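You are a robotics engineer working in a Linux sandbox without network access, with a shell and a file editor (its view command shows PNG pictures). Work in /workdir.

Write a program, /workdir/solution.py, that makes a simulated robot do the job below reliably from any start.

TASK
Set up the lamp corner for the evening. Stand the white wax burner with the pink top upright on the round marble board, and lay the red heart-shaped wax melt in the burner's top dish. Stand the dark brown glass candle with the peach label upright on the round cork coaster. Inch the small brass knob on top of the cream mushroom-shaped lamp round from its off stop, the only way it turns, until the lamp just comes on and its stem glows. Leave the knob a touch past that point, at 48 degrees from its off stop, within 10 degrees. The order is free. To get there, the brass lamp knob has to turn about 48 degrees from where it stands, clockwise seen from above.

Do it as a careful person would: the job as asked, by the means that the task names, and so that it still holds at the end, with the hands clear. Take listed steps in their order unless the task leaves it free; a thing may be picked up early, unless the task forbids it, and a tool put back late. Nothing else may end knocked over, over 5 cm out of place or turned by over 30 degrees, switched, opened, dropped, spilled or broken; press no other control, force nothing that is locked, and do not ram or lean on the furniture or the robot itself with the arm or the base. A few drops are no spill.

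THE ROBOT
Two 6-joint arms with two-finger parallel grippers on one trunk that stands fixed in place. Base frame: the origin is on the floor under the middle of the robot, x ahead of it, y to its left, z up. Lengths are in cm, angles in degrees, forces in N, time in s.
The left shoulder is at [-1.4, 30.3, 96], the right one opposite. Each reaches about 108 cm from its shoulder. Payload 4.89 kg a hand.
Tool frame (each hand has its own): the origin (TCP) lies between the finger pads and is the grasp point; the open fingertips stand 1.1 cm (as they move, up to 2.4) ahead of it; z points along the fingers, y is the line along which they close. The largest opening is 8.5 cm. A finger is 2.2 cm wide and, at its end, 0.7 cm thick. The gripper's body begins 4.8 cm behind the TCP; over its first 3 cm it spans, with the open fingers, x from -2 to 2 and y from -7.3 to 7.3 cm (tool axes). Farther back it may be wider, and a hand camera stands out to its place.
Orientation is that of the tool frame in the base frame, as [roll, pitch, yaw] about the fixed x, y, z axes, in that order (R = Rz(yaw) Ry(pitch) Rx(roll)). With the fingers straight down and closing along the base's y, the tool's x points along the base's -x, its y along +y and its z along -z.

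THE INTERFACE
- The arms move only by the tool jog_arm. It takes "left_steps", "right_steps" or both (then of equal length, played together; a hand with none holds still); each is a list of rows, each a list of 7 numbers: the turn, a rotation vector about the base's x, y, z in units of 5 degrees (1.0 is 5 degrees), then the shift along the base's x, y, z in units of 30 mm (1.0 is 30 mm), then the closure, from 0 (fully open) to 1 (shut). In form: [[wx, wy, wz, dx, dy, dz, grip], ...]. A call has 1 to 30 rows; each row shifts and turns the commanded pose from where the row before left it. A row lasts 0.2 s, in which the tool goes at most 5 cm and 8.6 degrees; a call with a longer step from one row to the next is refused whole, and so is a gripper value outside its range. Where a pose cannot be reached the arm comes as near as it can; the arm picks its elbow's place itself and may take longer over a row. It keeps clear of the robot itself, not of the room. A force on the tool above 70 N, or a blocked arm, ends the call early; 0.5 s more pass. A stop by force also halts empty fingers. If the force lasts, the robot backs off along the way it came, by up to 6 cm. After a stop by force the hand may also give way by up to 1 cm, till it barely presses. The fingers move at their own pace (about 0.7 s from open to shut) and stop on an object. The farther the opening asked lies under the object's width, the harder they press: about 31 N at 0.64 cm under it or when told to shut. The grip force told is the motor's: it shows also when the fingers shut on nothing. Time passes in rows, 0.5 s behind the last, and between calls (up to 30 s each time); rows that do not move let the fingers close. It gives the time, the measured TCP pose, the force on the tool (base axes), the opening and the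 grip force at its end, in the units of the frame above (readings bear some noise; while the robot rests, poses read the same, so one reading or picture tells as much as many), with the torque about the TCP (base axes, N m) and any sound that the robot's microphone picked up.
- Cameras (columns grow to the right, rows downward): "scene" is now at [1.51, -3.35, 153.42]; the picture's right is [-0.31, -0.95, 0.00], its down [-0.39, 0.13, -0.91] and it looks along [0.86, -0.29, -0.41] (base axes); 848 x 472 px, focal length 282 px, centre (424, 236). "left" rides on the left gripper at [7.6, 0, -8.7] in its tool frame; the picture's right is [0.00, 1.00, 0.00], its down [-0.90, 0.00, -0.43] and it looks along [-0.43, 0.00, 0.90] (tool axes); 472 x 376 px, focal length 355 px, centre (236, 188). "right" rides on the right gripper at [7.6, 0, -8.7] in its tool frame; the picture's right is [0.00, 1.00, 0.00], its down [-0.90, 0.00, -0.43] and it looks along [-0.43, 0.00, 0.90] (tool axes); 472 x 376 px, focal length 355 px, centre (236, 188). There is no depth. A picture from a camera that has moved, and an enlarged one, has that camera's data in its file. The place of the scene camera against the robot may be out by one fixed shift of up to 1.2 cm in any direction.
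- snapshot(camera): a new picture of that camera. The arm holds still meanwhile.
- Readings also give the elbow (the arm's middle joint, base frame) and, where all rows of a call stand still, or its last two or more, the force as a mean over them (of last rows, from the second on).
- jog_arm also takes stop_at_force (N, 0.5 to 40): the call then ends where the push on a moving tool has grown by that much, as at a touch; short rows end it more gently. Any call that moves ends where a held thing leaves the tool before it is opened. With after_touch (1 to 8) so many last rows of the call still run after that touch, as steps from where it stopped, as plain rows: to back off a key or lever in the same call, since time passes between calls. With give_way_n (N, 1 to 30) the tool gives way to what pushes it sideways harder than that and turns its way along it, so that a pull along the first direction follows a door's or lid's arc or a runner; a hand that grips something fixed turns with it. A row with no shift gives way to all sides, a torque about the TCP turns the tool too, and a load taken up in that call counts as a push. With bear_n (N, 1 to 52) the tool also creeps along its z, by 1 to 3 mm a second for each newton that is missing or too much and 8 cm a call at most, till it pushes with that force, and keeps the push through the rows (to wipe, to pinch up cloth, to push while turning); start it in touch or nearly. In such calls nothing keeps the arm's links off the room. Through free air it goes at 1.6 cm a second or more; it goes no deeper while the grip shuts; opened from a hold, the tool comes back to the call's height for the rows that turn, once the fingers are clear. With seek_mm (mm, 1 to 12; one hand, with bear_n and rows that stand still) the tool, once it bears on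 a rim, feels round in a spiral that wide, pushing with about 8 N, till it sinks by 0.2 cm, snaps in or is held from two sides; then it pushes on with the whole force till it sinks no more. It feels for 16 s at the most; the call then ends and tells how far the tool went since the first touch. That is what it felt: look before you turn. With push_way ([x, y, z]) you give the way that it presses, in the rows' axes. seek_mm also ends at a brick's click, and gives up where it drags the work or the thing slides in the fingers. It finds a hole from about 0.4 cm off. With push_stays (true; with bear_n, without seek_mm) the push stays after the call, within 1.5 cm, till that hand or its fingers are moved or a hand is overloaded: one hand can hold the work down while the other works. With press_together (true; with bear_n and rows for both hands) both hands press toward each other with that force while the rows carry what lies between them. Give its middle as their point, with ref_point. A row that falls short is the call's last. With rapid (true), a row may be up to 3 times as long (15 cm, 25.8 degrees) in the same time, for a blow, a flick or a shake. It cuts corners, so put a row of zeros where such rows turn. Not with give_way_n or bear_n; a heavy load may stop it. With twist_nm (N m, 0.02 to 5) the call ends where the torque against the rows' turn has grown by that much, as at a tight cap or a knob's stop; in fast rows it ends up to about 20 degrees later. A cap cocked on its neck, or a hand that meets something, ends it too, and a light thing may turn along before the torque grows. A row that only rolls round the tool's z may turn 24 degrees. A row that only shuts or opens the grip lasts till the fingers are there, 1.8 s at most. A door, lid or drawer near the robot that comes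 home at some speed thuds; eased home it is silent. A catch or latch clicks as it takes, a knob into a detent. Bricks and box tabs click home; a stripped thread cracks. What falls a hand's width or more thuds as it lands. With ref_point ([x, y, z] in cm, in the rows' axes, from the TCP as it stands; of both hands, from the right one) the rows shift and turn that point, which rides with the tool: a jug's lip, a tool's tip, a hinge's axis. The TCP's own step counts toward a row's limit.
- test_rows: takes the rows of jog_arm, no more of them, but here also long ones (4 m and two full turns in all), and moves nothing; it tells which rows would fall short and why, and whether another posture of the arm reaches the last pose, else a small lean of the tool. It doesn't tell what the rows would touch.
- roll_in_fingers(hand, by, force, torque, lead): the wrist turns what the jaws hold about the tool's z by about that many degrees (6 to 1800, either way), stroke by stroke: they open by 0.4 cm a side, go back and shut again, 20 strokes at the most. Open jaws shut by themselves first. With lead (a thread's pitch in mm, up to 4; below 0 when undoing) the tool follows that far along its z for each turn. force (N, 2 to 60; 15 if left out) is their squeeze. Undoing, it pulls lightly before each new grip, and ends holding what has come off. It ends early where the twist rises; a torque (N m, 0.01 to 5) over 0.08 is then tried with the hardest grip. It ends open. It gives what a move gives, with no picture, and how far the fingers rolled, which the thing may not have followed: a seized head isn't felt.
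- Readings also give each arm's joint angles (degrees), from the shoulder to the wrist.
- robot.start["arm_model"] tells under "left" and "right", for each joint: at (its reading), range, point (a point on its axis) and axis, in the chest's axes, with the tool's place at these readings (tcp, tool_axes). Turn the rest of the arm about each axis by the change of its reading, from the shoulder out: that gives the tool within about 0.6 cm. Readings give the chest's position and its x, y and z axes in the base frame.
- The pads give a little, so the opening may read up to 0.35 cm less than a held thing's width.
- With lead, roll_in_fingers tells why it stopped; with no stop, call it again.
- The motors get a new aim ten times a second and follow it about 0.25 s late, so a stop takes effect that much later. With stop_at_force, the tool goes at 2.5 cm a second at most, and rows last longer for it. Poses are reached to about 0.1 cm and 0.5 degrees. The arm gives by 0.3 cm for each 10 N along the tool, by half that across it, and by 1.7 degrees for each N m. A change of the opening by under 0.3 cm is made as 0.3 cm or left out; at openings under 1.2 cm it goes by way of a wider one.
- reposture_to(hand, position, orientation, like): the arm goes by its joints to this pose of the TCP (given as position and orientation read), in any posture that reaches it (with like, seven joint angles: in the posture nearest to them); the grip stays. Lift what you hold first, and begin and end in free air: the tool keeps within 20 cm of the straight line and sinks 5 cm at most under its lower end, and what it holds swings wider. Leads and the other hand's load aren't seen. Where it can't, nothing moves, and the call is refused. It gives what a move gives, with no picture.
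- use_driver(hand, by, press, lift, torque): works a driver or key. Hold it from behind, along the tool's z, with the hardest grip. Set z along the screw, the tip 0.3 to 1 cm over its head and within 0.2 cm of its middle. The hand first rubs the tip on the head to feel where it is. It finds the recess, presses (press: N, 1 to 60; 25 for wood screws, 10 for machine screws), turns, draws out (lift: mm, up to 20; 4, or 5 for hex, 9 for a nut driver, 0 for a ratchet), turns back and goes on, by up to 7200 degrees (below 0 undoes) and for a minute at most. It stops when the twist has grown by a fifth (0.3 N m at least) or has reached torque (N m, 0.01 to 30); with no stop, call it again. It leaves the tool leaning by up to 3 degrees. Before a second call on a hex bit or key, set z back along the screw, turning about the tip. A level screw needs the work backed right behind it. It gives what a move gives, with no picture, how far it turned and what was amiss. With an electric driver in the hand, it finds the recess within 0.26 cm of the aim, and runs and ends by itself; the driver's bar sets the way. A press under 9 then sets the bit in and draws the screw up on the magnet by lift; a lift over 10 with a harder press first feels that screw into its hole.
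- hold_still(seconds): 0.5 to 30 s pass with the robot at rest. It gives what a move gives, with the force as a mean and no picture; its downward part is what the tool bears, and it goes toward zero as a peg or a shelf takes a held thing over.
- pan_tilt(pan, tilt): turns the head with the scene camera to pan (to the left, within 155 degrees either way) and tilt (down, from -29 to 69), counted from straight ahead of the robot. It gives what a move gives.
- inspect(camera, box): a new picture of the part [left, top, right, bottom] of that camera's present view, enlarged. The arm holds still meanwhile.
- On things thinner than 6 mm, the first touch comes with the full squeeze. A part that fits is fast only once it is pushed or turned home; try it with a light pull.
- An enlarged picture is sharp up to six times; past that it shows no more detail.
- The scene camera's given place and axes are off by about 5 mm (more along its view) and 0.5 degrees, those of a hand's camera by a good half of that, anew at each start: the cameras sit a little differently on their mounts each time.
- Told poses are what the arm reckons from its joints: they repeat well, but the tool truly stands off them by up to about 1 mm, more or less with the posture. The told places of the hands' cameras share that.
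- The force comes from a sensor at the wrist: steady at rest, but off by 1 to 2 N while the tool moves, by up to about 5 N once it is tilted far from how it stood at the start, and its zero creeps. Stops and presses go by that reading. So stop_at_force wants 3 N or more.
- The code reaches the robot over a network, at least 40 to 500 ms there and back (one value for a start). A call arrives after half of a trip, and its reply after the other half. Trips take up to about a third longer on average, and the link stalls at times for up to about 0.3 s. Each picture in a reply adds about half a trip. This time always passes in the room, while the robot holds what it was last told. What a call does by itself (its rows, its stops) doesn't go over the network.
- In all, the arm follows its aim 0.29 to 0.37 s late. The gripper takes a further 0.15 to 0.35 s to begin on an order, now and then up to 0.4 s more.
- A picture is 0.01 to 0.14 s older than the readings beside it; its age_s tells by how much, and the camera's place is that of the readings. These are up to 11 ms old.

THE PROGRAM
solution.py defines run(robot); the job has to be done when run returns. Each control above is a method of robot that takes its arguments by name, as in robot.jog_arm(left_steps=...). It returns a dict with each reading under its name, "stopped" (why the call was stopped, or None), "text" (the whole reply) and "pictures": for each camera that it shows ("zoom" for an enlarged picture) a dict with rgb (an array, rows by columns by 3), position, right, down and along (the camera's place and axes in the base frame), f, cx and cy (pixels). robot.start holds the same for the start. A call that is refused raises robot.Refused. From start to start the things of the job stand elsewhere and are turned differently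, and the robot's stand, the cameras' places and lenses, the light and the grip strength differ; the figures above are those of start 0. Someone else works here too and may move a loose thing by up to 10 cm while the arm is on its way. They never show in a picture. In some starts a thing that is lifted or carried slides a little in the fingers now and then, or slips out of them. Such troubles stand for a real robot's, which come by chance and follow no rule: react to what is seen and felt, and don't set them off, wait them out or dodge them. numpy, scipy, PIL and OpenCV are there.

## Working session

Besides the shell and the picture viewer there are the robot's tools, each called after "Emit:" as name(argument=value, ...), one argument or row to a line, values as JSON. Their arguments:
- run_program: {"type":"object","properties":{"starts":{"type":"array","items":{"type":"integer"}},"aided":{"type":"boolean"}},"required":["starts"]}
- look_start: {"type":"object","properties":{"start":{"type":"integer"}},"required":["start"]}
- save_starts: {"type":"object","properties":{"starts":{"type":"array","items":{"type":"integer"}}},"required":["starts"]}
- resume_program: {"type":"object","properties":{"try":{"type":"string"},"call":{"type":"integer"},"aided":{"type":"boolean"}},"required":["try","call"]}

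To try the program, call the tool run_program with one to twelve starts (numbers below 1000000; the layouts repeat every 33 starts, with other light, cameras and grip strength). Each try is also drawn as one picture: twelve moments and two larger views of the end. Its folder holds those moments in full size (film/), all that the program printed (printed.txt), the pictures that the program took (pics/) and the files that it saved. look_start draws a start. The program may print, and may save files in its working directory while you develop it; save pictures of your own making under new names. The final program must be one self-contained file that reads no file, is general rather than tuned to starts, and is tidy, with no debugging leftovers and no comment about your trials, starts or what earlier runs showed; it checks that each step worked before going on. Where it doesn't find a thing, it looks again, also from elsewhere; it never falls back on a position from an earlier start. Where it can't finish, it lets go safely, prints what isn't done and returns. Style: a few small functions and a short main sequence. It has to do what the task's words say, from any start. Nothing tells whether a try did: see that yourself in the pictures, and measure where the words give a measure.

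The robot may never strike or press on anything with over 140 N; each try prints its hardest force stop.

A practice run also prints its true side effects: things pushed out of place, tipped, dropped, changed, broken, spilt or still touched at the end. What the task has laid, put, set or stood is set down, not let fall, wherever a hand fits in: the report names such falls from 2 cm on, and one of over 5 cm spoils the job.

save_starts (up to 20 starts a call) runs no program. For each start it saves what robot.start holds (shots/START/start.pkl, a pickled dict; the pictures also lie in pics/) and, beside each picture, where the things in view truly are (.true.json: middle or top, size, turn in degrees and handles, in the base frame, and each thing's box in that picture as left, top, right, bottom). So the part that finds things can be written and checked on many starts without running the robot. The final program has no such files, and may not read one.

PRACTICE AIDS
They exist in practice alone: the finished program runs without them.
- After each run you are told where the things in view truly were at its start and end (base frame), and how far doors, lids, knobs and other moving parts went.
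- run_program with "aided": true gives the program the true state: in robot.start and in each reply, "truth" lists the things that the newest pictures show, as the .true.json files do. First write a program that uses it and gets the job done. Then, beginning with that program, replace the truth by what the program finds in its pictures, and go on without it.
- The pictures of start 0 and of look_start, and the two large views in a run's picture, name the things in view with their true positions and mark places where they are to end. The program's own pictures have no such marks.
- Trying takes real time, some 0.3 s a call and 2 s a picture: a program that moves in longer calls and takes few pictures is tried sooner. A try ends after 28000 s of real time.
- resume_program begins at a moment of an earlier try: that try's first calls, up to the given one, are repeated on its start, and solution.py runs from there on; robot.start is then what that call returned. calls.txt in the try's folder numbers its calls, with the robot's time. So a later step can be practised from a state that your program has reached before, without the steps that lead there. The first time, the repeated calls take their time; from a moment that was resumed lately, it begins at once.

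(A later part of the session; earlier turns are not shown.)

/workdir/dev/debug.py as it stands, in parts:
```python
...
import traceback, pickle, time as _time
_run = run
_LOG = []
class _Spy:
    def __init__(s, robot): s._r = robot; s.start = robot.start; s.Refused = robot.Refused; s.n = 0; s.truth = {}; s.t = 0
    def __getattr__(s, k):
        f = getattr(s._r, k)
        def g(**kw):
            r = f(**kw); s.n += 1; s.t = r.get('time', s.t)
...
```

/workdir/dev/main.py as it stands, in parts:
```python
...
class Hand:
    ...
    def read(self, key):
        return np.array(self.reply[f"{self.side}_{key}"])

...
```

View /workdir/runs/006_start0/film.png

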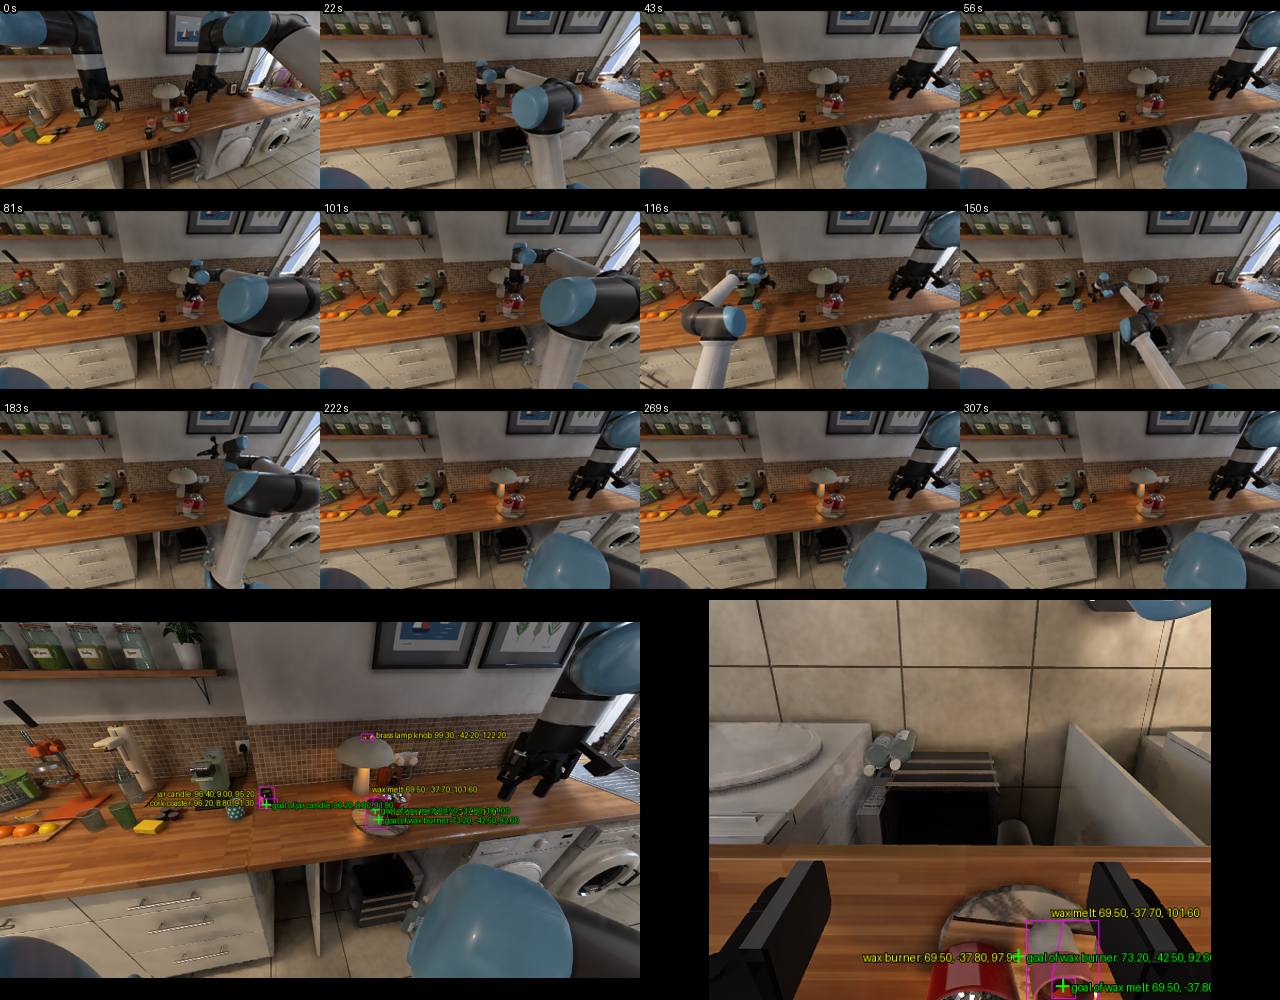

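```bash
cd /workdir && head -c 5000 runs/006_start0/printed.txt; ls runs/006_start0
```

```text
[7 6.5s] survey board[ 74.  -42.5  91. ] pot[ 80.6 -51.6  92.6] coaster[99.9  8.5 91. ] burner[ 77.2 -20.2  91. ] candle[ 66.9 -15.4  91. ] melt[ 61.8 -22.9  91. ] mug[89.8 22.9 91. ] lamp[104.8 -44.3  91. ]
  [9] glance right board [ 73.15 -42.    91.  ] err[-0.05  0.5 ] 
  [11] glance right burner [ 73.8 -19.3  91. ] err[0.  0.1] 
  [11] PLAN burner right Grip(tilt=0, side=1) 19 3
  [13] glance right burner [ 73.75 -19.35  91.  ] err[-0.05  0.05] 
  [15] feel_down left -0.01 F [ 0.6 -0.9 -0.1]
  [16] shut 0.59 30.9 F [-0.2 -1.9  1.1]
  [19] glance right   HELD centre-foot [0.06 0.13 4.85] tilt 2
  [22] feel_down left 1.33 F [ 0.3 -0.6 -3.8]
  [26] glance right burner [ 69.5 -37.7  92.6] err[0.  0.1] 
[31 43.2s] survey board[ 73. -42.  91.] pot[ 76.9 -49.7  92.6] coaster[99.9  8.5 91. ] burner[ 69.5 -37.7  92.6] candle[ 64.5 -14.7  91. ] melt[ 61.8 -22.9  91. ] mug[89.8 22.9 91. ] lamp[104.8 -44.3  91. ]
  [33] glance right board [ 73.05 -42.05  91.  ] err[-0.15  0.45] 
  [35] glance right burner [ 69.5 -37.7  92.6] err[0.  0.1] 
[40 55.7s] survey board[ 72.9 -42.1  91. ] pot[ 76.6 -49.6  92.6] coaster[99.9  8.5 91. ] burner[ 69.5 -37.7  92.6] candle[ 64.5 -14.7  91. ] melt[ 61.8 -22.9  91. ] mug[89.8 22.9 91. ] lamp[104.8 -44.3  91. ]
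  [42] glance right burner [ 69.5 -37.7  92.6] err[0.  0.1] 
  [44] glance right melt [ 59.1  -22.25  91.  ] err[0.1  0.15] 
  [44] PLAN melt right Grip(tilt=5, side=0) 20 4
  [46] glance right melt [ 59.2 -22.2  91. ] err[0.2 0.2] 
  [48] feel_down left -0.01 F [ 0.4 -0.7  0.1]
  [49] shut 2.95 30.5 F [ 0.4 -0.7 -0.2]
  [52] glance right burner [ 69.55 -37.7   92.6 ] err[0.05 0.1 ]  HELD centre-foot [-0.09 -0.08  0.63] tilt 0
  [55] feel_down left 0.79 F [ 0.8 -0.4  1.3]
  [59] glance right melt [ 69.55 -37.7  101.  ] err[0.05 0.  ] 
[64 94.1s] survey board[ 73.1 -42.1  91. ] pot[ 76.6 -49.6  92.6] coaster[99.9  8.5 91. ] burner[ 69.5 -37.7  92.6] candle[ 64.5 -14.7  91. ] melt[ 69.6 -37.7 101. ] mug[89.8 22.9 91. ] lamp[104.8 -44.3  91. ]
  [66] glance right burner [ 69.55 -37.7   92.6 ] err[0.05 0.1 ] 
  [68] glance right melt [ 69.6  -37.65 101.  ] err[0.1  0.05] 
[73 106.5s] survey board[ 72.9 -42.1  91. ] pot[ 76.6 -49.6  92.6] coaster[99.9  8.5 91. ] burner[ 69.5 -37.7  92.6] candle[ 64.5 -14.7  91. ] melt[ 69.6 -37.6 101. ] mug[89.8 22.9 91. ] lamp[104.8 -44.3  91. ]
  [75] glance left coaster [96.45  8.8  91.  ] err[0.15 0.  ] 
  [78] glance right candle [ 64.25 -14.8   91.  ] err[-0.05  0.  ] 
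  [78] PLAN candle right Grip(tilt=40, side=0) 25 44
  [80] glance right candle [ 64.15 -14.75  91.  ] err[-0.15  0.05] 
  [82] feel_down left 0.05 F [ 1.5 -0.8  0.4]
  [83] shut 6.32 30.4 F [ 1.4 -1.5  0.6]
  [86] glance right coaster [96.35  9.   91.  ] err[0.05 0.2 ]  HELD centre-foot [ 0.03 -0.02  3.46] tilt 2
  [89] feel_down left 1.15 F [ 1.4 -0.9  0. ]
  [93] glance right candle [96.5  9.1 91.6] err[0.1 0.1] 
[98 157.9s] survey board[ 72.9 -42.1  91. ] pot[ 76.6 -49.6  92.6] coaster[96.3  9.  91. ] burner[ 69.5 -37.7  92.6] candle[96.5  9.1 91.6] melt[ 69.6 -37.6 101. ] mug[89.4 23.7 91. ] lamp[104.8 -44.3  91. ]
  [100] glance left coaster [96.45  8.75 91.  ] err[ 0.25 -0.05] 
  [102] glance left candle [96.4  9.  91.6] err[0. 0.] 
[107 172.5s] survey board[ 72.9 -42.1  91. ] pot[ 76.6 -49.6  92.6] coaster[96.5  8.8 91. ] burner[ 69.5 -37.7  92.6] candle[96.4  9.  91.6] melt[ 69.6 -37.6 101. ] mug[89.4 23.7 91. ] lamp[104.8 -44.3  91. ]
  [110] glance right lamp [ 99.25 -42.25  91.  ] err[-0.05 -0.05] now0.0 
  [112] glance right lamp [ 99.15 -42.25  91.  ] err[-0.15 -0.05] now0.0 
  knob 0.0
  [114] feel_down left 0.03 F [ 0.3 -2.5  1.1]
  [115] shut 5.76 30.6 F [ 0.4 -2.2  1.4]
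  [120] glance right lamp [ 99.1 -42.3  91. ] err[-0.2 -0.1] now24.8 
  knob 23.2
  [122] feel_down left 0.01 F [ 0.7 -2.7  1.3]
  [123] shut 5.6 30.9 F [ 0.6 -4.5  1.2]
  [128] glance right lamp [ 99.1 -42.3  91. ] err[-0.2 -0.1] now49.3 
  knob 48.1
[135 222.2s] survey board[ 72.9 -42.1  91. ] pot[ 76.6 -49.6  92.6] coaster[96.5  8.8 91. ] burner[ 69.5 -37.7  92.6] candle[96.4  9.  91.6] melt[ 69.6 -37.6 101. ] mug[89.4 23.7 91. ] lamp[ 99.1 -42.3  91. ]
  [138] glance right lamp [ 99.1  -42.25  91.  ] err[-0.2  -0.05] now49.3 
  [140] glance right lamp [ 99.15 -42.25  91.  ] err[-0.15 -0.05] now49.3 
  knob 49.3
[147 245.1s] survey board[ 72.9 -42.1  91. ] pot[ 76.6 -49.6  92.6] coaster[96.5  8.8 91. ] burner[ 69.5 -37.7  92.6] candle[96.4  9.  91.6] melt[ 69.6 -37.6 101. ] mug[89.4 23.7 91. ] lamp[ 99.2 -42.2  91. ]
  [149] glance right board [ 72.85 -42.15  91.  ] err[-0.35  0.35] 
  [151] glance right burner [ 69.45 -37.75  92.6 ] err[-0.05  0.05] 
[156 257.2s] survey board[ 72.7 -42.2  91. ] pot[ 76.6 -49.6  92.6] coaster[96.5  8.8 91. ] burner[ 69.5 -37.7  92.6] candle[96.4  9.  91.6] melt[ 69.6 -37.7 101. ] mug[89.4 23.7 91. ] lamp[ 99.2 -42.2  91. ]
  [158] glance right burner [ 69.45 -37.7   92.6 ] err[-0.05  0.1 ] 
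  [160] glance right melt [ 69.55 -37.65 101.  ] err[0.05 0.05] 
[calls.txt
film
film.png
pics
printed.txt
solution.py
```

Emit:
run_program(
  starts=[1,2,3,4,5,6],
  aided=true,
)

```text
start 1: the program ran to its end; ended at 321 s after 183 calls; force stops 0; side effects: none; picture: runs/007_start1/film.png
truly, at the start (base frame, cm): wax burner middle [83.1, -19.1, 96.3], turned -34.0 degrees; marble board top [73.2, -42.5, 92.6], turned -180.0 degrees; wax melt middle [66.2, -16.4, 91.6], turned 50.0 degrees; wax burner dish top [83.1, -19.1, 99.4], turned -34.0 degrees; jar candle middle [77.3, 8.5, 94.6], turned 56.0 degrees; cork coaster middle [80.7, -3.8, 91.3], turned 14.0 degrees; brass lamp knob middle [99.3, -42.2, 122.2], turned to 0.0 degrees (shut 0.0, open 90.0)
truly, at the end (base frame, cm): wax burner middle [69.3, -38.1, 97.9], turned -43.0 degrees; marble board top [73.2, -42.5, 92.6], turned -180.0 degrees; wax melt middle [69.4, -38.3, 101.6], turned 30.0 degrees; wax burner dish top [69.3, -38.1, 101.0], turned -43.0 degrees; jar candle middle [80.7, -3.8, 95.2], turned 48.0 degrees; cork coaster middle [80.7, -3.8, 91.3], turned 14.0 degrees; brass lamp knob middle [99.3, -42.2, 122.2], turned to 45.9 degrees (shut 0.0, open 90.0)
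truly, parts that move: brass lamp knob turns from 0 (shut) to 90 (open) degrees: 0 at the start, 0 to 46.8 on the way, 45.9 at the end; speaker play button slides from 0 (shut) to 3 (open) mm: -0 at the start, -0 to -0 on the way, -0 at the end; volume up button slides from 0 (shut) to 3 (open) mm: -0 at the start, -0 to -0 on the way, -0 at the end; pod lid turns from 0 (shut) to 95 (open) degrees: -0 at the start, -0 to -0 on the way, -0 at the end; top baking drawer slides from 0 (shut) to 390 (open) mm: 0 at the start, 0 to 0 on the way, 0 at the end; left socket switch turns from -10 (shut) to 10 (open) degrees: 10 at the start, 10 to 10 on the way, 10 at the end
[108 181.2s] survey board[ 73.1 -42.1  91. ] pot[ 76.8 -49.6  92.6] coaster[80.9 -3.6 91. ] burner[ 69.4 -38.   92.6] candle[80.9 -3.7 91.6] melt[ 69.5 -38.  101. ] mug[85.5 23.5 91. ] lamp[ 98.5 -42.   91. ]
  [111] glance right lamp [ 98.8 -42.5  91. ] err[-0.5 -0.3] now0.0 
  [113] glance right lamp [ 99.05 -42.4   91.  ] err[-0.25 -0.2 ] now0.0 
  knob 0.0
  [115] feel_down left -0.04 F [ 2.1 -4.   2.8]
  [116] shut 5.76 39.6 F [ 2.2 -3.7  2.4]
  [121] glance right lamp [ 99.05 -42.35  91.  ] err[-0.25 -0.15] now24.6 
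  knob 25.8
  [123] feel_down left -0.03 F [ 1.9 -4.2  3.1]
  [124] shut 5.6 40.0 F [ 1.8 -4.2  2.9]
  [129] glance right lamp [ 99.05 -42.4   91.  ] err[-0.25 -0.2 ] now45.9 
  knob 46.3
[136 232.2s] survey board[ 73.1 -42.1  91. ] pot[ 76.8 -49.6  92.6] coaster[80.9 -3.6 91. ] burner[ 69.4 -38.   92.6] candle[80.9 -3.7 91.6] melt[ 69.5 -38.  101. ] mug[85.5 23.5 91. ] lamp[ 99.1 -42.4  91. ]
  [139] glance right lamp [ 98.8 -42.5  91. ] err[-0.5 -0.3] now45.9 
  [141] glance right lamp [ 99.05 -42.4   91.  ] err[-0.25 -0.2 ] now45.9 
  knob 47.0
[148 256.2s] survey board[ 73.1 -42.1  91. ] pot[ 76.8 -49.6  92.6] coaster[80.9 -3.6 91. ] burner[ 69.4 -38.   92.6] candle[80.9 -3.7 91.6] melt[ 69.5 -38.  101. ] mug[85.5 23.5 91. ] lamp[ 99.1 -42.4  91. ]
  [150] glance right board [ 73.   -42.35  91.  ] err[-0.2   0.15] 
  [152] glance right burner [ 69.35 -38.05  92.6 ] err[0.05 0.05] 
[157 269.6s] survey board[ 73.  -42.3  91. ] pot[ 77.2 -49.8  92.6] coaster[80.9 -3.6 91. ] burner[ 69.4 -38.   92.6] candle[80.9 -3.7 91.6] melt[ 69.5 -38.  101. ] mug[85.5 23.5 91. ] lamp[ 99.1 -42.4  91. ]
  [159] glance right burner [ 69.35 -38.05  92.6 ] err[0.05 0.05] 
  [161] glance right melt [ 69.45 -38.   101.  ] err[0.05 0.3 ] 
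[166 282.5s] survey board[ 73.  -42.2  91. ] pot[ 77.2 -49.8  92.6] coaster[80.9 -3.6 91. ] burner[ 69.4 -38.   92.6] candle[80.9 -3.7 91.6] melt[ 69.5 -38.  101. ] mug[85.5 23.5 91. ] lamp[ 99.1 -42.4  91. ]
  [168] glance right coaster [80.9  -3.65 91.  ] err[0.2  0.15] 
  [170] glance right candle [80.9 -3.7 91.6] err[0.2 0.1] 
[175 297.3s] survey board[ 73.  -42.2  91. ] pot[ 77.2 -49.8  92.6] coaster[80.9 -3.7 91. ] burner[ 69.4 -38.   92.6] candle[80.9 -3.7 91.6] melt[ 69.5 -38.  101. ] mug[85.7 23.5 91. ] lamp[ 99.1 -42.4  91. ]
  [178] glance right lamp [ 98.8 -42.5  91. ] err[-0.5 -0.3] now45.9 
  [180] glance right lamp [ 99.05 -42.35  91.  ] err[-0.25 -0.15] now45.9 
  knob 47.0
The lamp corner is set up.
cpu 66

start 2: the program ran to its end; ended at 313 s after 181 calls; force stops 0; side effects: none; picture: runs/007_start2/film.png
truly, at the start (base frame, cm): wax burner middle [73.1, -10.4, 96.3], turned 23.0 degrees; marble board top [73.2, -42.5, 92.6], turned 180.0 degrees; wax melt middle [66.3, -19.3, 91.6], turned -82.0 degrees; wax burner dish top [73.1, -10.4, 99.4], turned 23.0 degrees; jar candle middle [60.2, -10.9, 94.6], turned 77.0 degrees; cork coaster middle [86.6, -8.1, 91.3], turned 156.0 degrees; brass lamp knob middle [99.3, -42.2, 122.2], turned to 0.0 degrees (shut 0.0, open 90.0)
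truly, at the end (base frame, cm): wax burner middle [69.6, -37.9, 97.9], turned 3.0 degrees; marble board top [73.2, -42.5, 92.6], turned 180.0 degrees; wax melt middle [69.5, -37.8, 101.6], turned -170.0 degrees; wax burner dish top [69.6, -37.9, 101.0], turned 3.0 degrees; jar candle middle [86.6, -8.1, 95.2], turned 70.0 degrees; cork coaster middle [86.6, -8.2, 91.3], turned 156.0 degrees; brass lamp knob middle [99.3, -42.2, 122.2], turned to 48.6 degrees (shut 0.0, open 90.0)
truly, parts that move: brass lamp knob turns from 0 (shut) to 90 (open) degrees: 0 at the start, 0 to 48.6 on the way, 48.6 at the end; speaker play button slides from 0 (shut) to 3 (open) mm: -0 at the start, -0 to -0 on the way, -0 at the end; volume up button slides from 0 (shut) to 3 (open) mm: -0 at the start, -0 to -0 on the way, -0 at the end; volume down button slides from 0 (shut) to 3 (open) mm: -0 at the start, -0 to -0 on the way, -0 at the end; left socket switch turns from -10 (shut) to 10 (open) degrees: 10 at the start, 10 to 10 on the way, 10 at the end
 survey board[ 73.1 -42.   91. ] pot[ 77.2 -49.6  92.6] coaster[86.7 -7.8 91. ] burner[ 69.8 -37.7  92.6] candle[86.8 -7.8 91.6] melt[ 69.7 -37.9 101. ] mug[88.5 24.2 91. ] lamp[101.8 -43.5  91. ]
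  [109] glance right lamp [ 98.95 -42.3   91.  ] err[-0.35 -0.1 ] now0.0 
  [111] glance right lamp [ 99.05 -42.15  91.  ] err[-0.25  0.05] now0.0 
  knob 0.0
  [113] feel_down left -0.05 F [-1.7 -2.   2.9]
  [114] shut 5.77 24.1 F [-1.3 -3.3  3.2]
  [119] glance right lamp [ 99.05 -42.15  91.  ] err[-0.25  0.05] now25.1 
  knob 23.3
  [121] feel_down left 0.04 F [-1.6 -1.5  2.6]
  [122] shut 5.59 23.4 F [-0.3 -2.7  2.6]
  [127] glance right lamp [ 99.05 -42.1   91.  ] err[-0.25  0.1 ] now48.6 
  knob 47.6
[134 225.4s] survey board[ 73.1 -42.   91. ] pot[ 77.2 -49.6  92.6] coaster[86.7 -7.8 91. ] burner[ 69.8 -37.7  92.6] candle[86.8 -7.8 91.6] melt[ 69.7 -37.9 101. ] mug[88.5 24.2 91. ] lamp[ 99.1 -42.1  91. ]
  [137] glance right lamp [ 98.85 -42.25  91.  ] err[-0.45 -0.05] now48.6 
  [139] glance right lamp [ 99.05 -42.1   91.  ] err[-0.25  0.1 ] now48.6 
  knob 48.3
[146 248.8s] survey board[ 73.1 -42.   91. ] pot[ 77.2 -49.6  92.6] coaster[86.7 -7.8 91. ] burner[ 69.8 -37.7  92.6] candle[86.8 -7.8 91.6] melt[ 69.7 -37.9 101. ] mug[88.5 24.2 91. ] lamp[ 99.1 -42.1  91. ]
  [148] glance right board [ 72.95 -42.2   91.  ] err[-0.25  0.3 ] 
  [150] glance right burner [ 69.7 -37.7  92.6] err[0.1 0.2] 
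[155 261.7s] survey board[ 72.9 -42.3  91. ] pot[ 76.9 -49.5  92.6] coaster[86.7 -7.8 91. ] burner[ 69.7 -37.7  92.6] candle[86.8 -7.8 91.6] melt[ 69.7 -37.9 101. ] mug[88.5 24.2 91. ] lamp[ 99.1 -42.1  91. ]
  [157] glance right burner [ 69.7 -37.7  92.6] err[0.1 0.2] 
  [159] glance right melt [ 69.7  -37.85 101.  ] err[ 0.2  -0.05] 
[164 274.3s] survey board[ 73.  -42.1  91. ] pot[ 77.2 -49.6  92.6] coaster[86.7 -7.8 91. ] burner[ 69.7 -37.6  92.6] candle[86.8 -7.8 91.6] melt[ 69.7 -37.8 101. ] mug[88.5 24.2 91. ] lamp[ 99.1 -42.1  91. ]
  [166] glance right coaster [86.65 -7.8  91.  ] err[0.05 0.4 ] 
  [168] glance right candle [86.85 -7.8  91.6 ] err[0.25 0.3 ] 
[173 290.4s] survey board[ 73.  -42.1  91. ] pot[ 77.2 -49.6  92.6] coaster[86.7 -7.8 91. ] burner[ 69.7 -37.6  92.6] candle[86.9 -7.8 91.6] melt[ 69.7 -37.8 101. ] mug[88.5 24.2 91. ] lamp[ 99.1 -42.1  91. ]
  [176] glance right lamp [ 98.85 -42.3   91.  ] err[-0.45 -0.1 ] now48.6 
  [178] glance right lamp [ 99.05 -42.1   91.  ] err[-0.25  0.1 ] now48.6 
  knob 48.4
The lamp corner is set up.
cpu 64

start 3: the program ran to its end; ended at 322 s after 181 calls; force stops 0; side effects: none; picture: runs/007_start3/film.png
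truly, at the start (base frame, cm): wax burner middle [86.9, -3.6, 96.3], turned -5.0 degrees; marble board top [73.2, -37.5, 92.6], turned 180.0 degrees; wax melt middle [74.7, -1.7, 91.6], turned 93.0 degrees; wax burner dish top [86.9, -3.6, 99.4], turned -5.0 degrees; jar candle middle [79.0, -14.1, 94.6], turned 171.0 degrees; cork coaster middle [68.4, 9.3, 91.3], turned -137.0 degrees; brass lamp knob middle [99.3, -37.2, 122.2], turned to 0.0 degrees (shut 0.0, open 90.0)
truly, at the end (base frame, cm): wax burner middle [69.7, -33.0, 97.9], turned -21.0 degrees; marble board top [73.2, -37.5, 92.6], turned 180.0 degrees; wax melt middle [69.8, -33.1, 101.6], turned 84.0 degrees; wax burner dish top [69.7, -33.0, 101.0], turned -21.0 degrees; jar candle middle [68.5, 9.3, 95.2], turned -171.0 degrees; cork coaster middle [68.4, 9.3, 91.3], turned -137.0 degrees; brass lamp knob middle [99.3, -37.2, 122.2], turned to 47.8 degrees (shut 0.0, open 90.0)
truly, parts that move: brass lamp knob turns from 0 (shut) to 90 (open) degrees: 0 at the start, 0 to 47.9 on the way, 47.8 at the end; speaker play button slides from 0 (shut) to 3 (open) mm: -0 at the start, -0 to -0 on the way, -0 at the end; volume down button slides from 0 (shut) to 3 (open) mm: -0 at the start, -0 to -0 on the way, -0 at the end; volume up button slides from 0 (shut) to 3 (open) mm: -0 at the start, -0 to -0 on the way, -0 at the end
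] 
[106 180.0s] survey board[ 73.1 -37.1  91. ] pot[ 76.8 -44.6  92.6] coaster[68.6  9.5 91. ] burner[ 69.8 -32.9  92.6] candle[68.5  9.4 91.6] melt[ 79.4 -38.7  92.6] mug[85.  26.2 91. ] lamp[ 97.2 -37.4  91. ]
  [109] glance right lamp [ 98.9 -37.4  91. ] err[-0.4 -0.2] now0.0 
  [111] glance right lamp [ 99.05 -37.3   91.  ] err[-0.25 -0.1 ] now0.0 
  knob 0.0
  [113] feel_down left -0.05 F [-2.2 -3.   0.3]
  [114] shut 5.76 42.6 F [-2.2 -3.2 -0.1]
  [119] glance right lamp [ 99.1 -37.3  91. ] err[-0.2 -0.1] now24.6 
  knob 24.8
  [121] feel_down left 0.00 F [-2.5 -3.1 -0.3]
  [122] shut 5.68 42.3 F [-2.5 -3.1  0. ]
  [127] glance right lamp [ 99.1 -37.3  91. ] err[-0.2 -0.1] now47.8 
  knob 48.6
[134 232.3s] survey board[ 73.1 -37.1  91. ] pot[ 76.8 -44.6  92.6] coaster[68.6  9.5 91. ] burner[ 69.8 -32.9  92.6] candle[68.5  9.4 91.6] melt[ 79.4 -38.7  92.6] mug[85.  26.2 91. ] lamp[ 99.1 -37.3  91. ]
  [137] glance right lamp [ 98.95 -37.35  91.  ] err[-0.35 -0.15] now47.8 
  [139] glance right lamp [ 99.1  -37.25  91.  ] err[-0.2  -0.05] now47.8 
  knob 49.6
[146 255.9s] survey board[ 73.1 -37.1  91. ] pot[ 76.8 -44.6  92.6] coaster[68.6  9.5 91. ] burner[ 69.8 -32.9  92.6] candle[68.5  9.4 91.6] melt[ 79.4 -38.7  92.6] mug[85.  26.2 91. ] lamp[ 99.1 -37.2  91. ]
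  [148] glance right board [ 73.1 -37.1  91. ] err[-0.1  0.4] 
  [150] glance right burner [ 69.75 -32.95  92.6 ] err[0.05 0.05] 
[155 269.6s] survey board[ 72.9 -37.2  91. ] pot[ 76.7 -44.6  92.6] coaster[68.6  9.5 91. ] burner[ 69.8 -32.9  92.6] candle[68.5  9.4 91.6] melt[ 69.7 -33.  101. ] mug[85.  26.2 91. ] lamp[ 99.1 -37.2  91. ]
  [157] glance right burner [ 69.75 -32.9   92.6 ] err[0.05 0.1 ] 
  [159] glance right melt [ 69.65 -32.95 101.  ] err[-0.15  0.15] 
[164 283.0s] survey board[ 72.9 -37.2  91. ] pot[ 77.  -44.7  92.6] coaster[68.6  9.5 91. ] burner[ 69.8 -32.9  92.6] candle[68.5  9.4 91.6] melt[ 69.7 -32.9 101. ] mug[85.  26.2 91. ] lamp[ 99.1 -37.2  91. ]
  [166] glance right coaster [68.5   9.45 91.  ] err[0.1  0.15] 
  [168] glance right candle [68.55  9.4  91.6 ] err[0.05 0.1 ] 
[173 298.1s] survey board[ 72.9 -37.2  91. ] pot[ 77.  -44.7  92.6] coaster[68.6  9.5 91. ] burner[ 69.8 -32.9  92.6] candle[68.6  9.4 91.6] melt[ 69.7 -32.9 101. ] mug[85.  26.2 91. ] lamp[ 99.1 -37.2  91. ]
  [176] glance right lamp [ 98.95 -37.4   91.  ] err[-0.35 -0.2 ] now47.8 
  [178] glance right lamp [ 99.1 -37.3  91. ] err[-0.2 -0.1] now47.8 
  knob 48.1
The lamp corner is set up.
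cpu 64

start 4: the program ran to its end; ended at 416 s after 183 calls; force stops 0; side effects: none; picture: runs/007_start4/film.png
truly, at the start (base frame, cm): wax burner middle [97.0, 0.4, 96.3], turned 167.0 degrees; marble board top [78.2, -37.5, 92.6], turned 180.0 degrees; wax melt middle [87.9, -17.9, 91.6], turned 75.0 degrees; wax burner dish top [97.0, 0.4, 99.4], turned 167.0 degrees; jar candle middle [71.8, 14.3, 94.6], turned -21.0 degrees; cork coaster middle [80.7, -5.9, 91.3], turned 141.0 degrees
truly, at the end (base frame, cm): wax burner middle [74.5, -32.8, 97.9], turned 151.0 degrees; marble board top [78.2, -37.5, 92.6], turned 180.0 degrees; wax melt middle [74.6, -32.8, 101.6], turned 80.0 degrees; wax burner dish top [74.5, -32.8, 101.0], turned 151.0 degrees; jar candle middle [80.7, -5.8, 95.2], turned -36.0 degrees; cork coaster middle [80.7, -5.9, 91.3], turned 141.0 degrees; brass lamp knob middle [104.3, -37.2, 122.2], turned to 48.7 degrees (shut 0.0, open 90.0)
truly, parts that move: brass lamp knob turns from 0 (shut) to 90 (open) degrees: 0 at the start, 0 to 48.9 on the way, 48.7 at the end; speaker play button slides from 0 (shut) to 3 (open) mm: -0 at the start, -0 to -0 on the way, -0 at the end; volume down button slides from 0 (shut) to 3 (open) mm: -0 at the start, -0 to -0 on the way, -0 at the end; pod lid turns from 0 (shut) to 95 (open) degrees: -0 at the start, -0 to -0 on the way, -0 at the end; volume up button slides from 0 (shut) to 3 (open) mm: -0 at the start, -0 to -0 on the way, -0 at the end; top baking drawer slides from 0 (shut) to 390 (open) mm: 0 at the start, 0 to 0 on the way, 0 at the end
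37.2s] survey board[ 78.  -37.1  91. ] pot[ 81.7 -44.6  92.6] coaster[80.8 -5.7 91. ] burner[ 74.6 -32.7  92.6] candle[80.8 -5.6 91.6] melt[ 74.4 -32.5 101. ] mug[94.2 28.7 91. ] lamp[109.5 -37.9  91. ]
  [111] glance right lamp [104.2  -37.65  91.  ] err[-0.1  -0.45] now0.0 
  [113] glance right lamp [104.15 -37.55  91.  ] err[-0.15 -0.35] now0.0 
  knob 0.0
  [115] feel_down left 0.00 F [-0.6  1.2 -0.3]
  [116] shut 5.76 31.9 F [-1.9  2.3 -0.9]
  [121] glance right lamp [104.2 -37.6  91. ] err[-0.1 -0.4] now25.4 
  knob 24.7
  [123] feel_down left 0.07 F [ 0.3  1.5 -0.3]
  [124] shut 5.68 31.8 F [-1.7  2.   2.2]
  [129] glance right lamp [104.2  -37.55  91.  ] err[-0.1  -0.35] now48.7 
  knob 50.2
[136 301.2s] survey board[ 78.  -37.1  91. ] pot[ 81.7 -44.6  92.6] coaster[80.8 -5.7 91. ] burner[ 74.6 -32.7  92.6] candle[80.8 -5.6 91.6] melt[ 74.4 -32.5 101. ] mug[94.2 28.7 91. ] lamp[104.2 -37.5  91. ]
  [139] glance right lamp [104.15 -37.65  91.  ] err[-0.15 -0.45] now48.7 
  [141] glance right lamp [104.2  -37.55  91.  ] err[-0.1  -0.35] now48.7 
  knob 49.9
[148 331.1s] survey board[ 78.  -37.1  91. ] pot[ 81.7 -44.6  92.6] coaster[80.8 -5.7 91. ] burner[ 74.6 -32.7  92.6] candle[80.8 -5.6 91.6] melt[ 74.4 -32.5 101. ] mug[94.2 28.7 91. ] lamp[104.2 -37.5  91. ]
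  [150] glance right board [ 77.75 -37.5   91.  ] err[-0.45  0.  ] 
  [152] glance right burner [ 74.55 -32.7   92.6 ] err[0.05 0.1 ] 
[157 349.7s] survey board[ 77.8 -37.3  91. ] pot[ 81.6 -44.7  92.6] coaster[81.  -5.7 91. ] burner[ 74.6 -32.7  92.6] candle[80.8 -5.6 91.6] melt[ 74.5 -32.6 101. ] mug[94.2 28.7 91. ] lamp[104.2 -37.5  91. ]
  [159] glance right burner [ 74.5 -32.7  92.6] err[0.  0.1] 
  [161] glance right melt [ 74.45 -32.6  101.  ] err[-0.15  0.2 ] 
[166 367.9s] survey board[ 77.8 -37.2  91. ] pot[ 81.7 -44.6  92.6] coaster[80.9 -5.7 91. ] burner[ 74.6 -32.7  92.6] candle[80.8 -5.6 91.6] melt[ 74.5 -32.6 101. ] mug[94.2 28.7 91. ] lamp[104.2 -37.5  91. ]
  [168] glance right coaster [80.8 -5.8 91. ] err[0.1 0.1] 
  [170] glance right candle [80.75 -5.65 91.6 ] err[0.05 0.15] 
[175 387.1s] survey board[ 77.8 -37.2  91. ] pot[ 81.7 -44.6  92.6] coaster[80.8 -5.7 91. ] burner[ 74.6 -32.7  92.6] candle[80.8 -5.6 91.6] melt[ 74.5 -32.6 101. ] mug[94.2 28.7 91. ] lamp[104.2 -37.5  91. ]
  [178] glance right lamp [104.1  -37.65  91.  ] err[-0.2  -0.45] now48.7 
  [180] glance right lamp [104.2  -37.55  91.  ] err[-0.1  -0.35] now48.7 
  knob 49.9
The lamp corner is set up.
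cpu 67

start 5: the program ran to its end; ended at 370 s after 181 calls; force stops 0; side effects: none; picture: runs/007_start5/film.png
truly, at the start (base frame, cm): wax burner middle [78.8, -16.4, 96.3], turned 145.0 degrees; marble board top [73.2, -42.5, 92.6], turned 180.0 degrees; wax melt middle [61.5, -1.2, 91.6], turned -149.0 degrees; wax burner dish top [78.8, -16.4, 99.4], turned 145.0 degrees; jar candle middle [64.2, -13.7, 94.6], turned -53.0 degrees; cork coaster middle [70.3, 9.9, 91.3], turned -112.0 degrees; brass lamp knob middle [99.3, -42.2, 122.2], turned to 0.0 degrees (shut 0.0, open 90.0)
truly, at the end (base frame, cm): wax burner middle [69.3, -38.3, 97.9], turned 130.0 degrees; marble board top [73.2, -42.5, 92.6], turned 180.0 degrees; wax melt middle [69.4, -38.1, 101.6], turned 162.0 degrees; wax burner dish top [69.3, -38.3, 101.0], turned 130.0 degrees; jar candle middle [70.5, 9.9, 95.2], turned -40.0 degrees; cork coaster middle [70.3, 9.9, 91.3], turned -112.0 degrees; brass lamp knob middle [99.3, -42.2, 122.2], turned to 47.1 degrees (shut 0.0, open 90.0)
truly, parts that move: brass lamp knob turns from 0 (shut) to 90 (open) degrees: 0 at the start, 0 to 47.4 on the way, 47.1 at the end; speaker play button slides from 0 (shut) to 3 (open) mm: -0 at the start, -0 to -0 on the way, -0 at the end; volume up button slides from 0 (shut) to 3 (open) mm: -0 at the start, -0 to -0 on the way, -0 at the end; pod lid turns from 0 (shut) to 95 (open) degrees: -0 at the start, -0 to -0 on the way, -0 at the end; top baking drawer slides from 0 (shut) to 390 (open) mm: 0 at the start, 0 to 0 on the way, 0 at the end; left socket switch turns from -10 (shut) to 10 (open) degrees: 10 at the start, 10 to 10 on the way, 10 at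 the end
6 206.5s] survey board[ 73.  -42.4  91. ] pot[ 77.  -49.9  92.6] coaster[70.6  9.9 91. ] burner[ 69.4 -38.3  92.6] candle[70.7  9.8 91.6] melt[ 69.4 -38.4 101. ] mug[85.7 21.5 91. ] lamp[ 96.9 -40.9  91. ]
  [109] glance right lamp [ 98.75 -42.4   91.  ] err[-0.55 -0.2 ] now0.0 
  [111] glance right lamp [ 99.  -42.4  91. ] err[-0.3 -0.2] now0.0 
  knob 0.0
  [113] feel_down left -0.05 F [ 1.1  3.2 -0.6]
  [114] shut 5.76 24.3 F [ 1.3  3.  -0.8]
  [119] glance right lamp [ 99.  -42.4  91. ] err[-0.3 -0.2] now24.9 
  knob 25.1
  [121] feel_down left 0.00 F [ 1.4  3.3 -0.3]
  [122] shut 5.61 23.7 F [ 1.3  3.1 -0.4]
  [127] glance right lamp [ 99.   -42.35  91.  ] err[-0.3  -0.15] now47.1 
  knob 47.9
[134 266.3s] survey board[ 73.  -42.4  91. ] pot[ 77.  -49.9  92.6] coaster[70.6  9.9 91. ] burner[ 69.4 -38.3  92.6] candle[70.7  9.8 91.6] melt[ 69.4 -38.4 101. ] mug[85.7 21.5 91. ] lamp[ 99.  -42.3  91. ]
  [137] glance right lamp [ 98.8 -42.4  91. ] err[-0.5 -0.2] now47.1 
  [139] glance right lamp [ 99.   -42.35  91.  ] err[-0.3  -0.15] now47.1 
  knob 47.7
[146 293.7s] survey board[ 73.  -42.4  91. ] pot[ 77.  -49.9  92.6] coaster[70.6  9.9 91. ] burner[ 69.4 -38.3  92.6] candle[70.7  9.8 91.6] melt[ 69.4 -38.4 101. ] mug[85.7 21.5 91. ] lamp[ 99.  -42.3  91. ]
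  [148] glance right board [ 73.  -42.5  91. ] err[-0.2  0. ] 
  [150] glance right burner [ 69.3  -38.35  92.6 ] err[ 0.   -0.05] 
[155 309.5s] survey board[ 72.9 -42.5  91. ] pot[ 77.  -50.   92.6] coaster[70.6  9.9 91. ] burner[ 69.3 -38.3  92.6] candle[70.7  9.8 91.6] melt[ 69.4 -38.4 101. ] mug[85.7 21.5 91. ] lamp[ 99.  -42.3  91. ]
  [157] glance right burner [ 69.3  -38.35  92.6 ] err[ 0.   -0.05] 
  [159] glance right melt [ 69.4  -38.45 101.  ] err[ 0.   -0.35] 
[164 324.7s] survey board[ 72.9 -42.5  91. ] pot[ 77.  -50.   92.6] coaster[70.6  9.9 91. ] burner[ 69.3 -38.3  92.6] candle[70.7  9.8 91.6] melt[ 69.4 -38.4 101. ] mug[85.7 21.5 91. ] lamp[ 99.  -42.3  91. ]
  [166] glance right coaster [70.55  9.9  91.  ] err[0.25 0.  ] 
  [168] glance right candle [70.65  9.8  91.6 ] err[ 0.15 -0.1 ] 
[173 342.7s] survey board[ 72.9 -42.5  91. ] pot[ 77.  -50.   92.6] coaster[70.6  9.9 91. ] burner[ 69.3 -38.3  92.6] candle[70.7  9.8 91.6] melt[ 69.4 -38.4 101. ] mug[85.8 21.4 91. ] lamp[ 99.  -42.3  91. ]
  [176] glance right lamp [ 98.8 -42.4  91. ] err[-0.5 -0.2] now47.1 
  [178] glance right lamp [ 99.05 -42.4   91.  ] err[-0.25 -0.2 ] now47.1 
  knob 47.5
The lamp corner is set up.
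cpu 61

start 6: the program ran to its end; ended at 384 s after 184 calls; force stops 0; side effects: none; picture: runs/007_start6/film.png
truly, at the start (base frame, cm): wax burner middle [87.7, -17.0, 96.3], turned 59.0 degrees; marble board top [73.2, -42.5, 92.6], turned -180.0 degrees; wax melt middle [66.9, -22.6, 91.6], turned -172.0 degrees; wax burner dish top [87.7, -17.0, 99.4], turned 59.0 degrees; jar candle middle [62.6, 7.0, 94.6], turned 102.0 degrees; cork coaster middle [87.4, 4.9, 91.3], turned 27.0 degrees
truly, at the end (base frame, cm): wax burner middle [69.4, -37.8, 97.9], turned 47.0 degrees; marble board top [73.2, -42.5, 92.6], turned -180.0 degrees; wax melt middle [69.4, -37.7, 101.6], turned 176.0 degrees; wax burner dish top [69.4, -37.8, 101.0], turned 47.0 degrees; jar candle middle [87.5, 4.9, 95.2], turned 109.0 degrees; cork coaster middle [87.4, 4.9, 91.3], turned 27.0 degrees; brass lamp knob middle [99.3, -42.2, 122.2], turned to 48.0 degrees (shut 0.0, open 90.0)
truly, parts that move: brass lamp knob turns from 0 (shut) to 90 (open) degrees: 0 at the start, 0 to 48.1 on the way, 48 at the end; speaker play button slides from 0 (shut) to 3 (open) mm: -0 at the start, -0 to -0 on the way, -0 at the end; volume up button slides from 0 (shut) to 3 (open) mm: -0 at the start, -0 to -0 on the way, -0 at the end; pod lid turns from 0 (shut) to 95 (open) degrees: -0 at the start, -0 to -0 on the way, -0 at the end; volume down button slides from 0 (shut) to 3 (open) mm: -0 at the start, -0 to -0 on the way, -0 at the end; left socket switch turns from -10 (shut) to 10 (open) degrees: 10 at the start, 10 to 10 on the way, 10 at the end
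 214.1s] survey board[ 72.9 -42.   91. ] pot[ 76.7 -49.5  92.6] coaster[87.6  4.9 91. ] burner[ 69.4 -37.7  92.6] candle[87.7  4.9 91.6] melt[ 69.5 -37.8 101. ] mug[86.3 22.2 91. ] lamp[102.  -44.3  91. ]
  [111] glance right lamp [ 99.1  -42.35  91.  ] err[-0.2  -0.15] now0.0 
  [113] glance right lamp [ 99.15 -42.3   91.  ] err[-0.15 -0.1 ] now0.0 
  knob 0.0
  [115] feel_down left 0.03 F [-1.3  1.   2. ]
  [116] shut 5.77 33.8 F [-1.9  1.1  1.6]
  [121] glance right lamp [ 99.15 -42.3   91.  ] err[-0.15 -0.1 ] now25.1 
  knob 24.7
  [123] feel_down left 0.02 F [-2.3  0.6  1.8]
  [124] shut 5.59 33.4 F [-2.2  1.   1.3]
  [129] glance right lamp [ 99.1 -42.3  91. ] err[-0.2 -0.1] now48.0 
  knob 48.3
[136 272.3s] survey board[ 72.9 -42.   91. ] pot[ 76.7 -49.5  92.6] coaster[87.6  4.9 91. ] burner[ 69.4 -37.7  92.6] candle[87.7  4.9 91.6] melt[ 69.5 -37.8 101. ] mug[86.3 22.2 91. ] lamp[ 99.1 -42.3  91. ]
  [139] glance right lamp [ 99.05 -42.35  91.  ] err[-0.25 -0.15] now48.0 
  [141] glance right lamp [ 99.1 -42.3  91. ] err[-0.2 -0.1] now48.0 
  knob 47.9
[148 299.9s] survey board[ 72.9 -42.   91. ] pot[ 76.7 -49.5  92.6] coaster[87.6  4.9 91. ] burner[ 69.4 -37.7  92.6] candle[87.7  4.9 91.6] melt[ 69.5 -37.8 101. ] mug[86.3 22.2 91. ] lamp[ 99.1 -42.3  91. ]
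  [150] glance right board [ 72.85 -42.15  91.  ] err[-0.35  0.35] 
  [152] glance right burner [ 69.35 -37.75  92.6 ] err[-0.05  0.05] 
[157 315.8s] survey board[ 72.8 -42.4  91. ] pot[ 76.7 -49.6  92.6] coaster[87.6  4.9 91. ] burner[ 69.4 -37.7  92.6] candle[87.7  4.9 91.6] melt[ 69.5 -37.7 101. ] mug[86.3 22.2 91. ] lamp[ 99.1 -42.3  91. ]
  [159] glance right burner [ 69.35 -37.75  92.6 ] err[-0.05  0.05] 
  [161] glance right melt [ 69.45 -37.75 101.  ] err[ 0.05 -0.05] 
[166 331.1s] survey board[ 72.8 -42.3  91. ] pot[ 76.6 -49.6  92.6] coaster[87.6  4.9 91. ] burner[ 69.4 -37.7  92.6] candle[87.7  4.9 91.6] melt[ 69.5 -37.7 101. ] mug[86.3 22.2 91. ] lamp[ 99.1 -42.3  91. ]
  [168] glance right coaster [87.45  5.1  91.  ] err[0.05 0.2 ] 
  [171] glance left candle [87.7  4.9 91.6] err[0.2 0. ] 
[176 357.2s] survey board[ 72.8 -42.3  91. ] pot[ 76.6 -49.6  92.6] coaster[87.6  4.9 91. ] burner[ 69.4 -37.7  92.6] candle[87.7  4.9 91.6] melt[ 69.5 -37.7 101. ] mug[86.3 22.2 91. ] lamp[ 99.1 -42.3  91. ]
  [179] glance right lamp [ 99.  -42.4  91. ] err[-0.3 -0.2] now48.0 
  [181] glance right lamp [ 99.1  -42.25  91.  ] err[-0.2  -0.05] now48.0 
  knob 48.6
The lamp corner is set up.
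cpu 65
```

```bash
cd /workdir && python3 - <<'E'
s=open('dev/debug.py').read()
s=s.replace("_run = run\n","_run = run\n_print = print\n_file = open('log.txt', 'w')\ndef print(*a):\n    _print(*a, file=_file, flush=True)\n    if a and isinstance(a[0], str) and a[0].startswith(('Trying', 'Not done', 'The lamp', 'Traceback')): _print(*a)\n")
open('dev/debug.py','w').write(s)
E
cat dev/main.py dev/debug.py > solution.py; grep -h -E "PLAN|Trying|STOPPED|SOUND|HELD" runs/007_start*/printed.txt | cut -c1-150
```

```text
  [11] PLAN burner right Grip(tilt=0, side=1) 17 3
  [19] glance right   HELD centre-foot [0.17 0.2  5.23] tilt 1
  [44] PLAN melt right Grip(tilt=0, side=0) 23 4
  [52] glance right burner [ 69.35 -38.1   92.6 ] err[0.05 0.  ]  HELD centre-foot [ 0.07 -0.16  0.57] tilt 0
  [78] PLAN candle right Grip(tilt=5, side=0) 35 27
  [87] glance right coaster [80.85 -3.7  91.  ] err[0.15 0.1 ]  HELD centre-foot [-0.17 -0.11  3.56] tilt 1
  [11] PLAN burner right Grip(tilt=0, side=1) 25 3
  [19] glance right   HELD centre-foot [0.05 0.06 5.15] tilt 2
  [44] PLAN melt right Grip(tilt=0, side=0) 81 4
  [52] glance right burner [ 69.75 -37.7   92.6 ] err[0.15 0.2 ]  HELD centre-foot [-0.24 -0.13  0.6 ] tilt 1
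  [77] PLAN candle right Grip(tilt=10, side=0) 30 23
  [85] glance right coaster [86.7  -7.85 91.  ] err[0.1  0.25]  HELD centre-foot [-0.08 -0.25  3.08] tilt 0
  [11] PLAN burner right Grip(tilt=15, side=1) 25 8
  [19] glance right   HELD centre-foot [0.16 0.28 5.19] tilt 1
  [44] PLAN melt right Grip(tilt=0, side=0) 16 8
  [52] glance right burner [ 69.75 -32.95  92.6 ] err[0.05 0.05]  HELD centre-foot [ 0.11 -0.16  0.55] tilt 0
  [77] PLAN candle right Grip(tilt=0, side=0) 21 39
  [85] glance right coaster [68.5  9.4 91. ] err[0.1 0.1]  HELD centre-foot [-0.03 -0.07  3.65] tilt 0
  [11] PLAN burner right Grip(tilt=35, side=1) 25 7
  [19] glance right   HELD centre-foot [-0.06  0.3   5.17] tilt 1
  [44] PLAN melt right Grip(tilt=0, side=0) 2 8
  [52] glance right burner [ 74.55 -32.7   92.6 ] err[0.05 0.1 ]  HELD centre-foot [ 0.14 -0.12  0.62] tilt 1
  [78] PLAN candle right Grip(tilt=5, side=0) 40 26
  [87] glance right coaster [80.8 -5.8 91. ] err[0.1 0.1]  HELD centre-foot [-0.04  0.02  3.58] tilt 0
  [11] PLAN burner right Grip(tilt=0, side=1) 19 3
  [19] glance right   HELD centre-foot [-0.01  0.31  5.13] tilt 2
  [44] PLAN melt right Grip(tilt=0, side=0) 51 3
  [52] glance right burner [ 69.35 -38.3   92.6 ] err[0.05 0.  ]  HELD centre-foot [0.06 0.14 0.62] tilt 0
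  [77] PLAN candle right Grip(tilt=0, side=0) 26 39
  [85] glance right coaster [70.45  9.9  91.  ] err[0.15 0.  ]  HELD centre-foot [-0.05  0.05  3.55] tilt 0
  [11] PLAN burner right Grip(tilt=10, side=1) 17 3
  [19] glance right   HELD centre-foot [0.12 0.21 5.25] tilt 1
  [44] PLAN melt right Grip(tilt=0, side=0) 18 4
  [52] glance right burner [ 69.45 -37.75  92.6 ] err[0.05 0.05]  HELD centre-foot [-0.08  0.2   0.65] tilt 0
  [77] PLAN candle left Grip(tilt=10, side=0) -32 -25
  [86] glance left coaster [87.55  4.9  91.  ] err[0.15 0.  ]  HELD centre-foot [-0.11 -0.04  3.67] tilt 0
```

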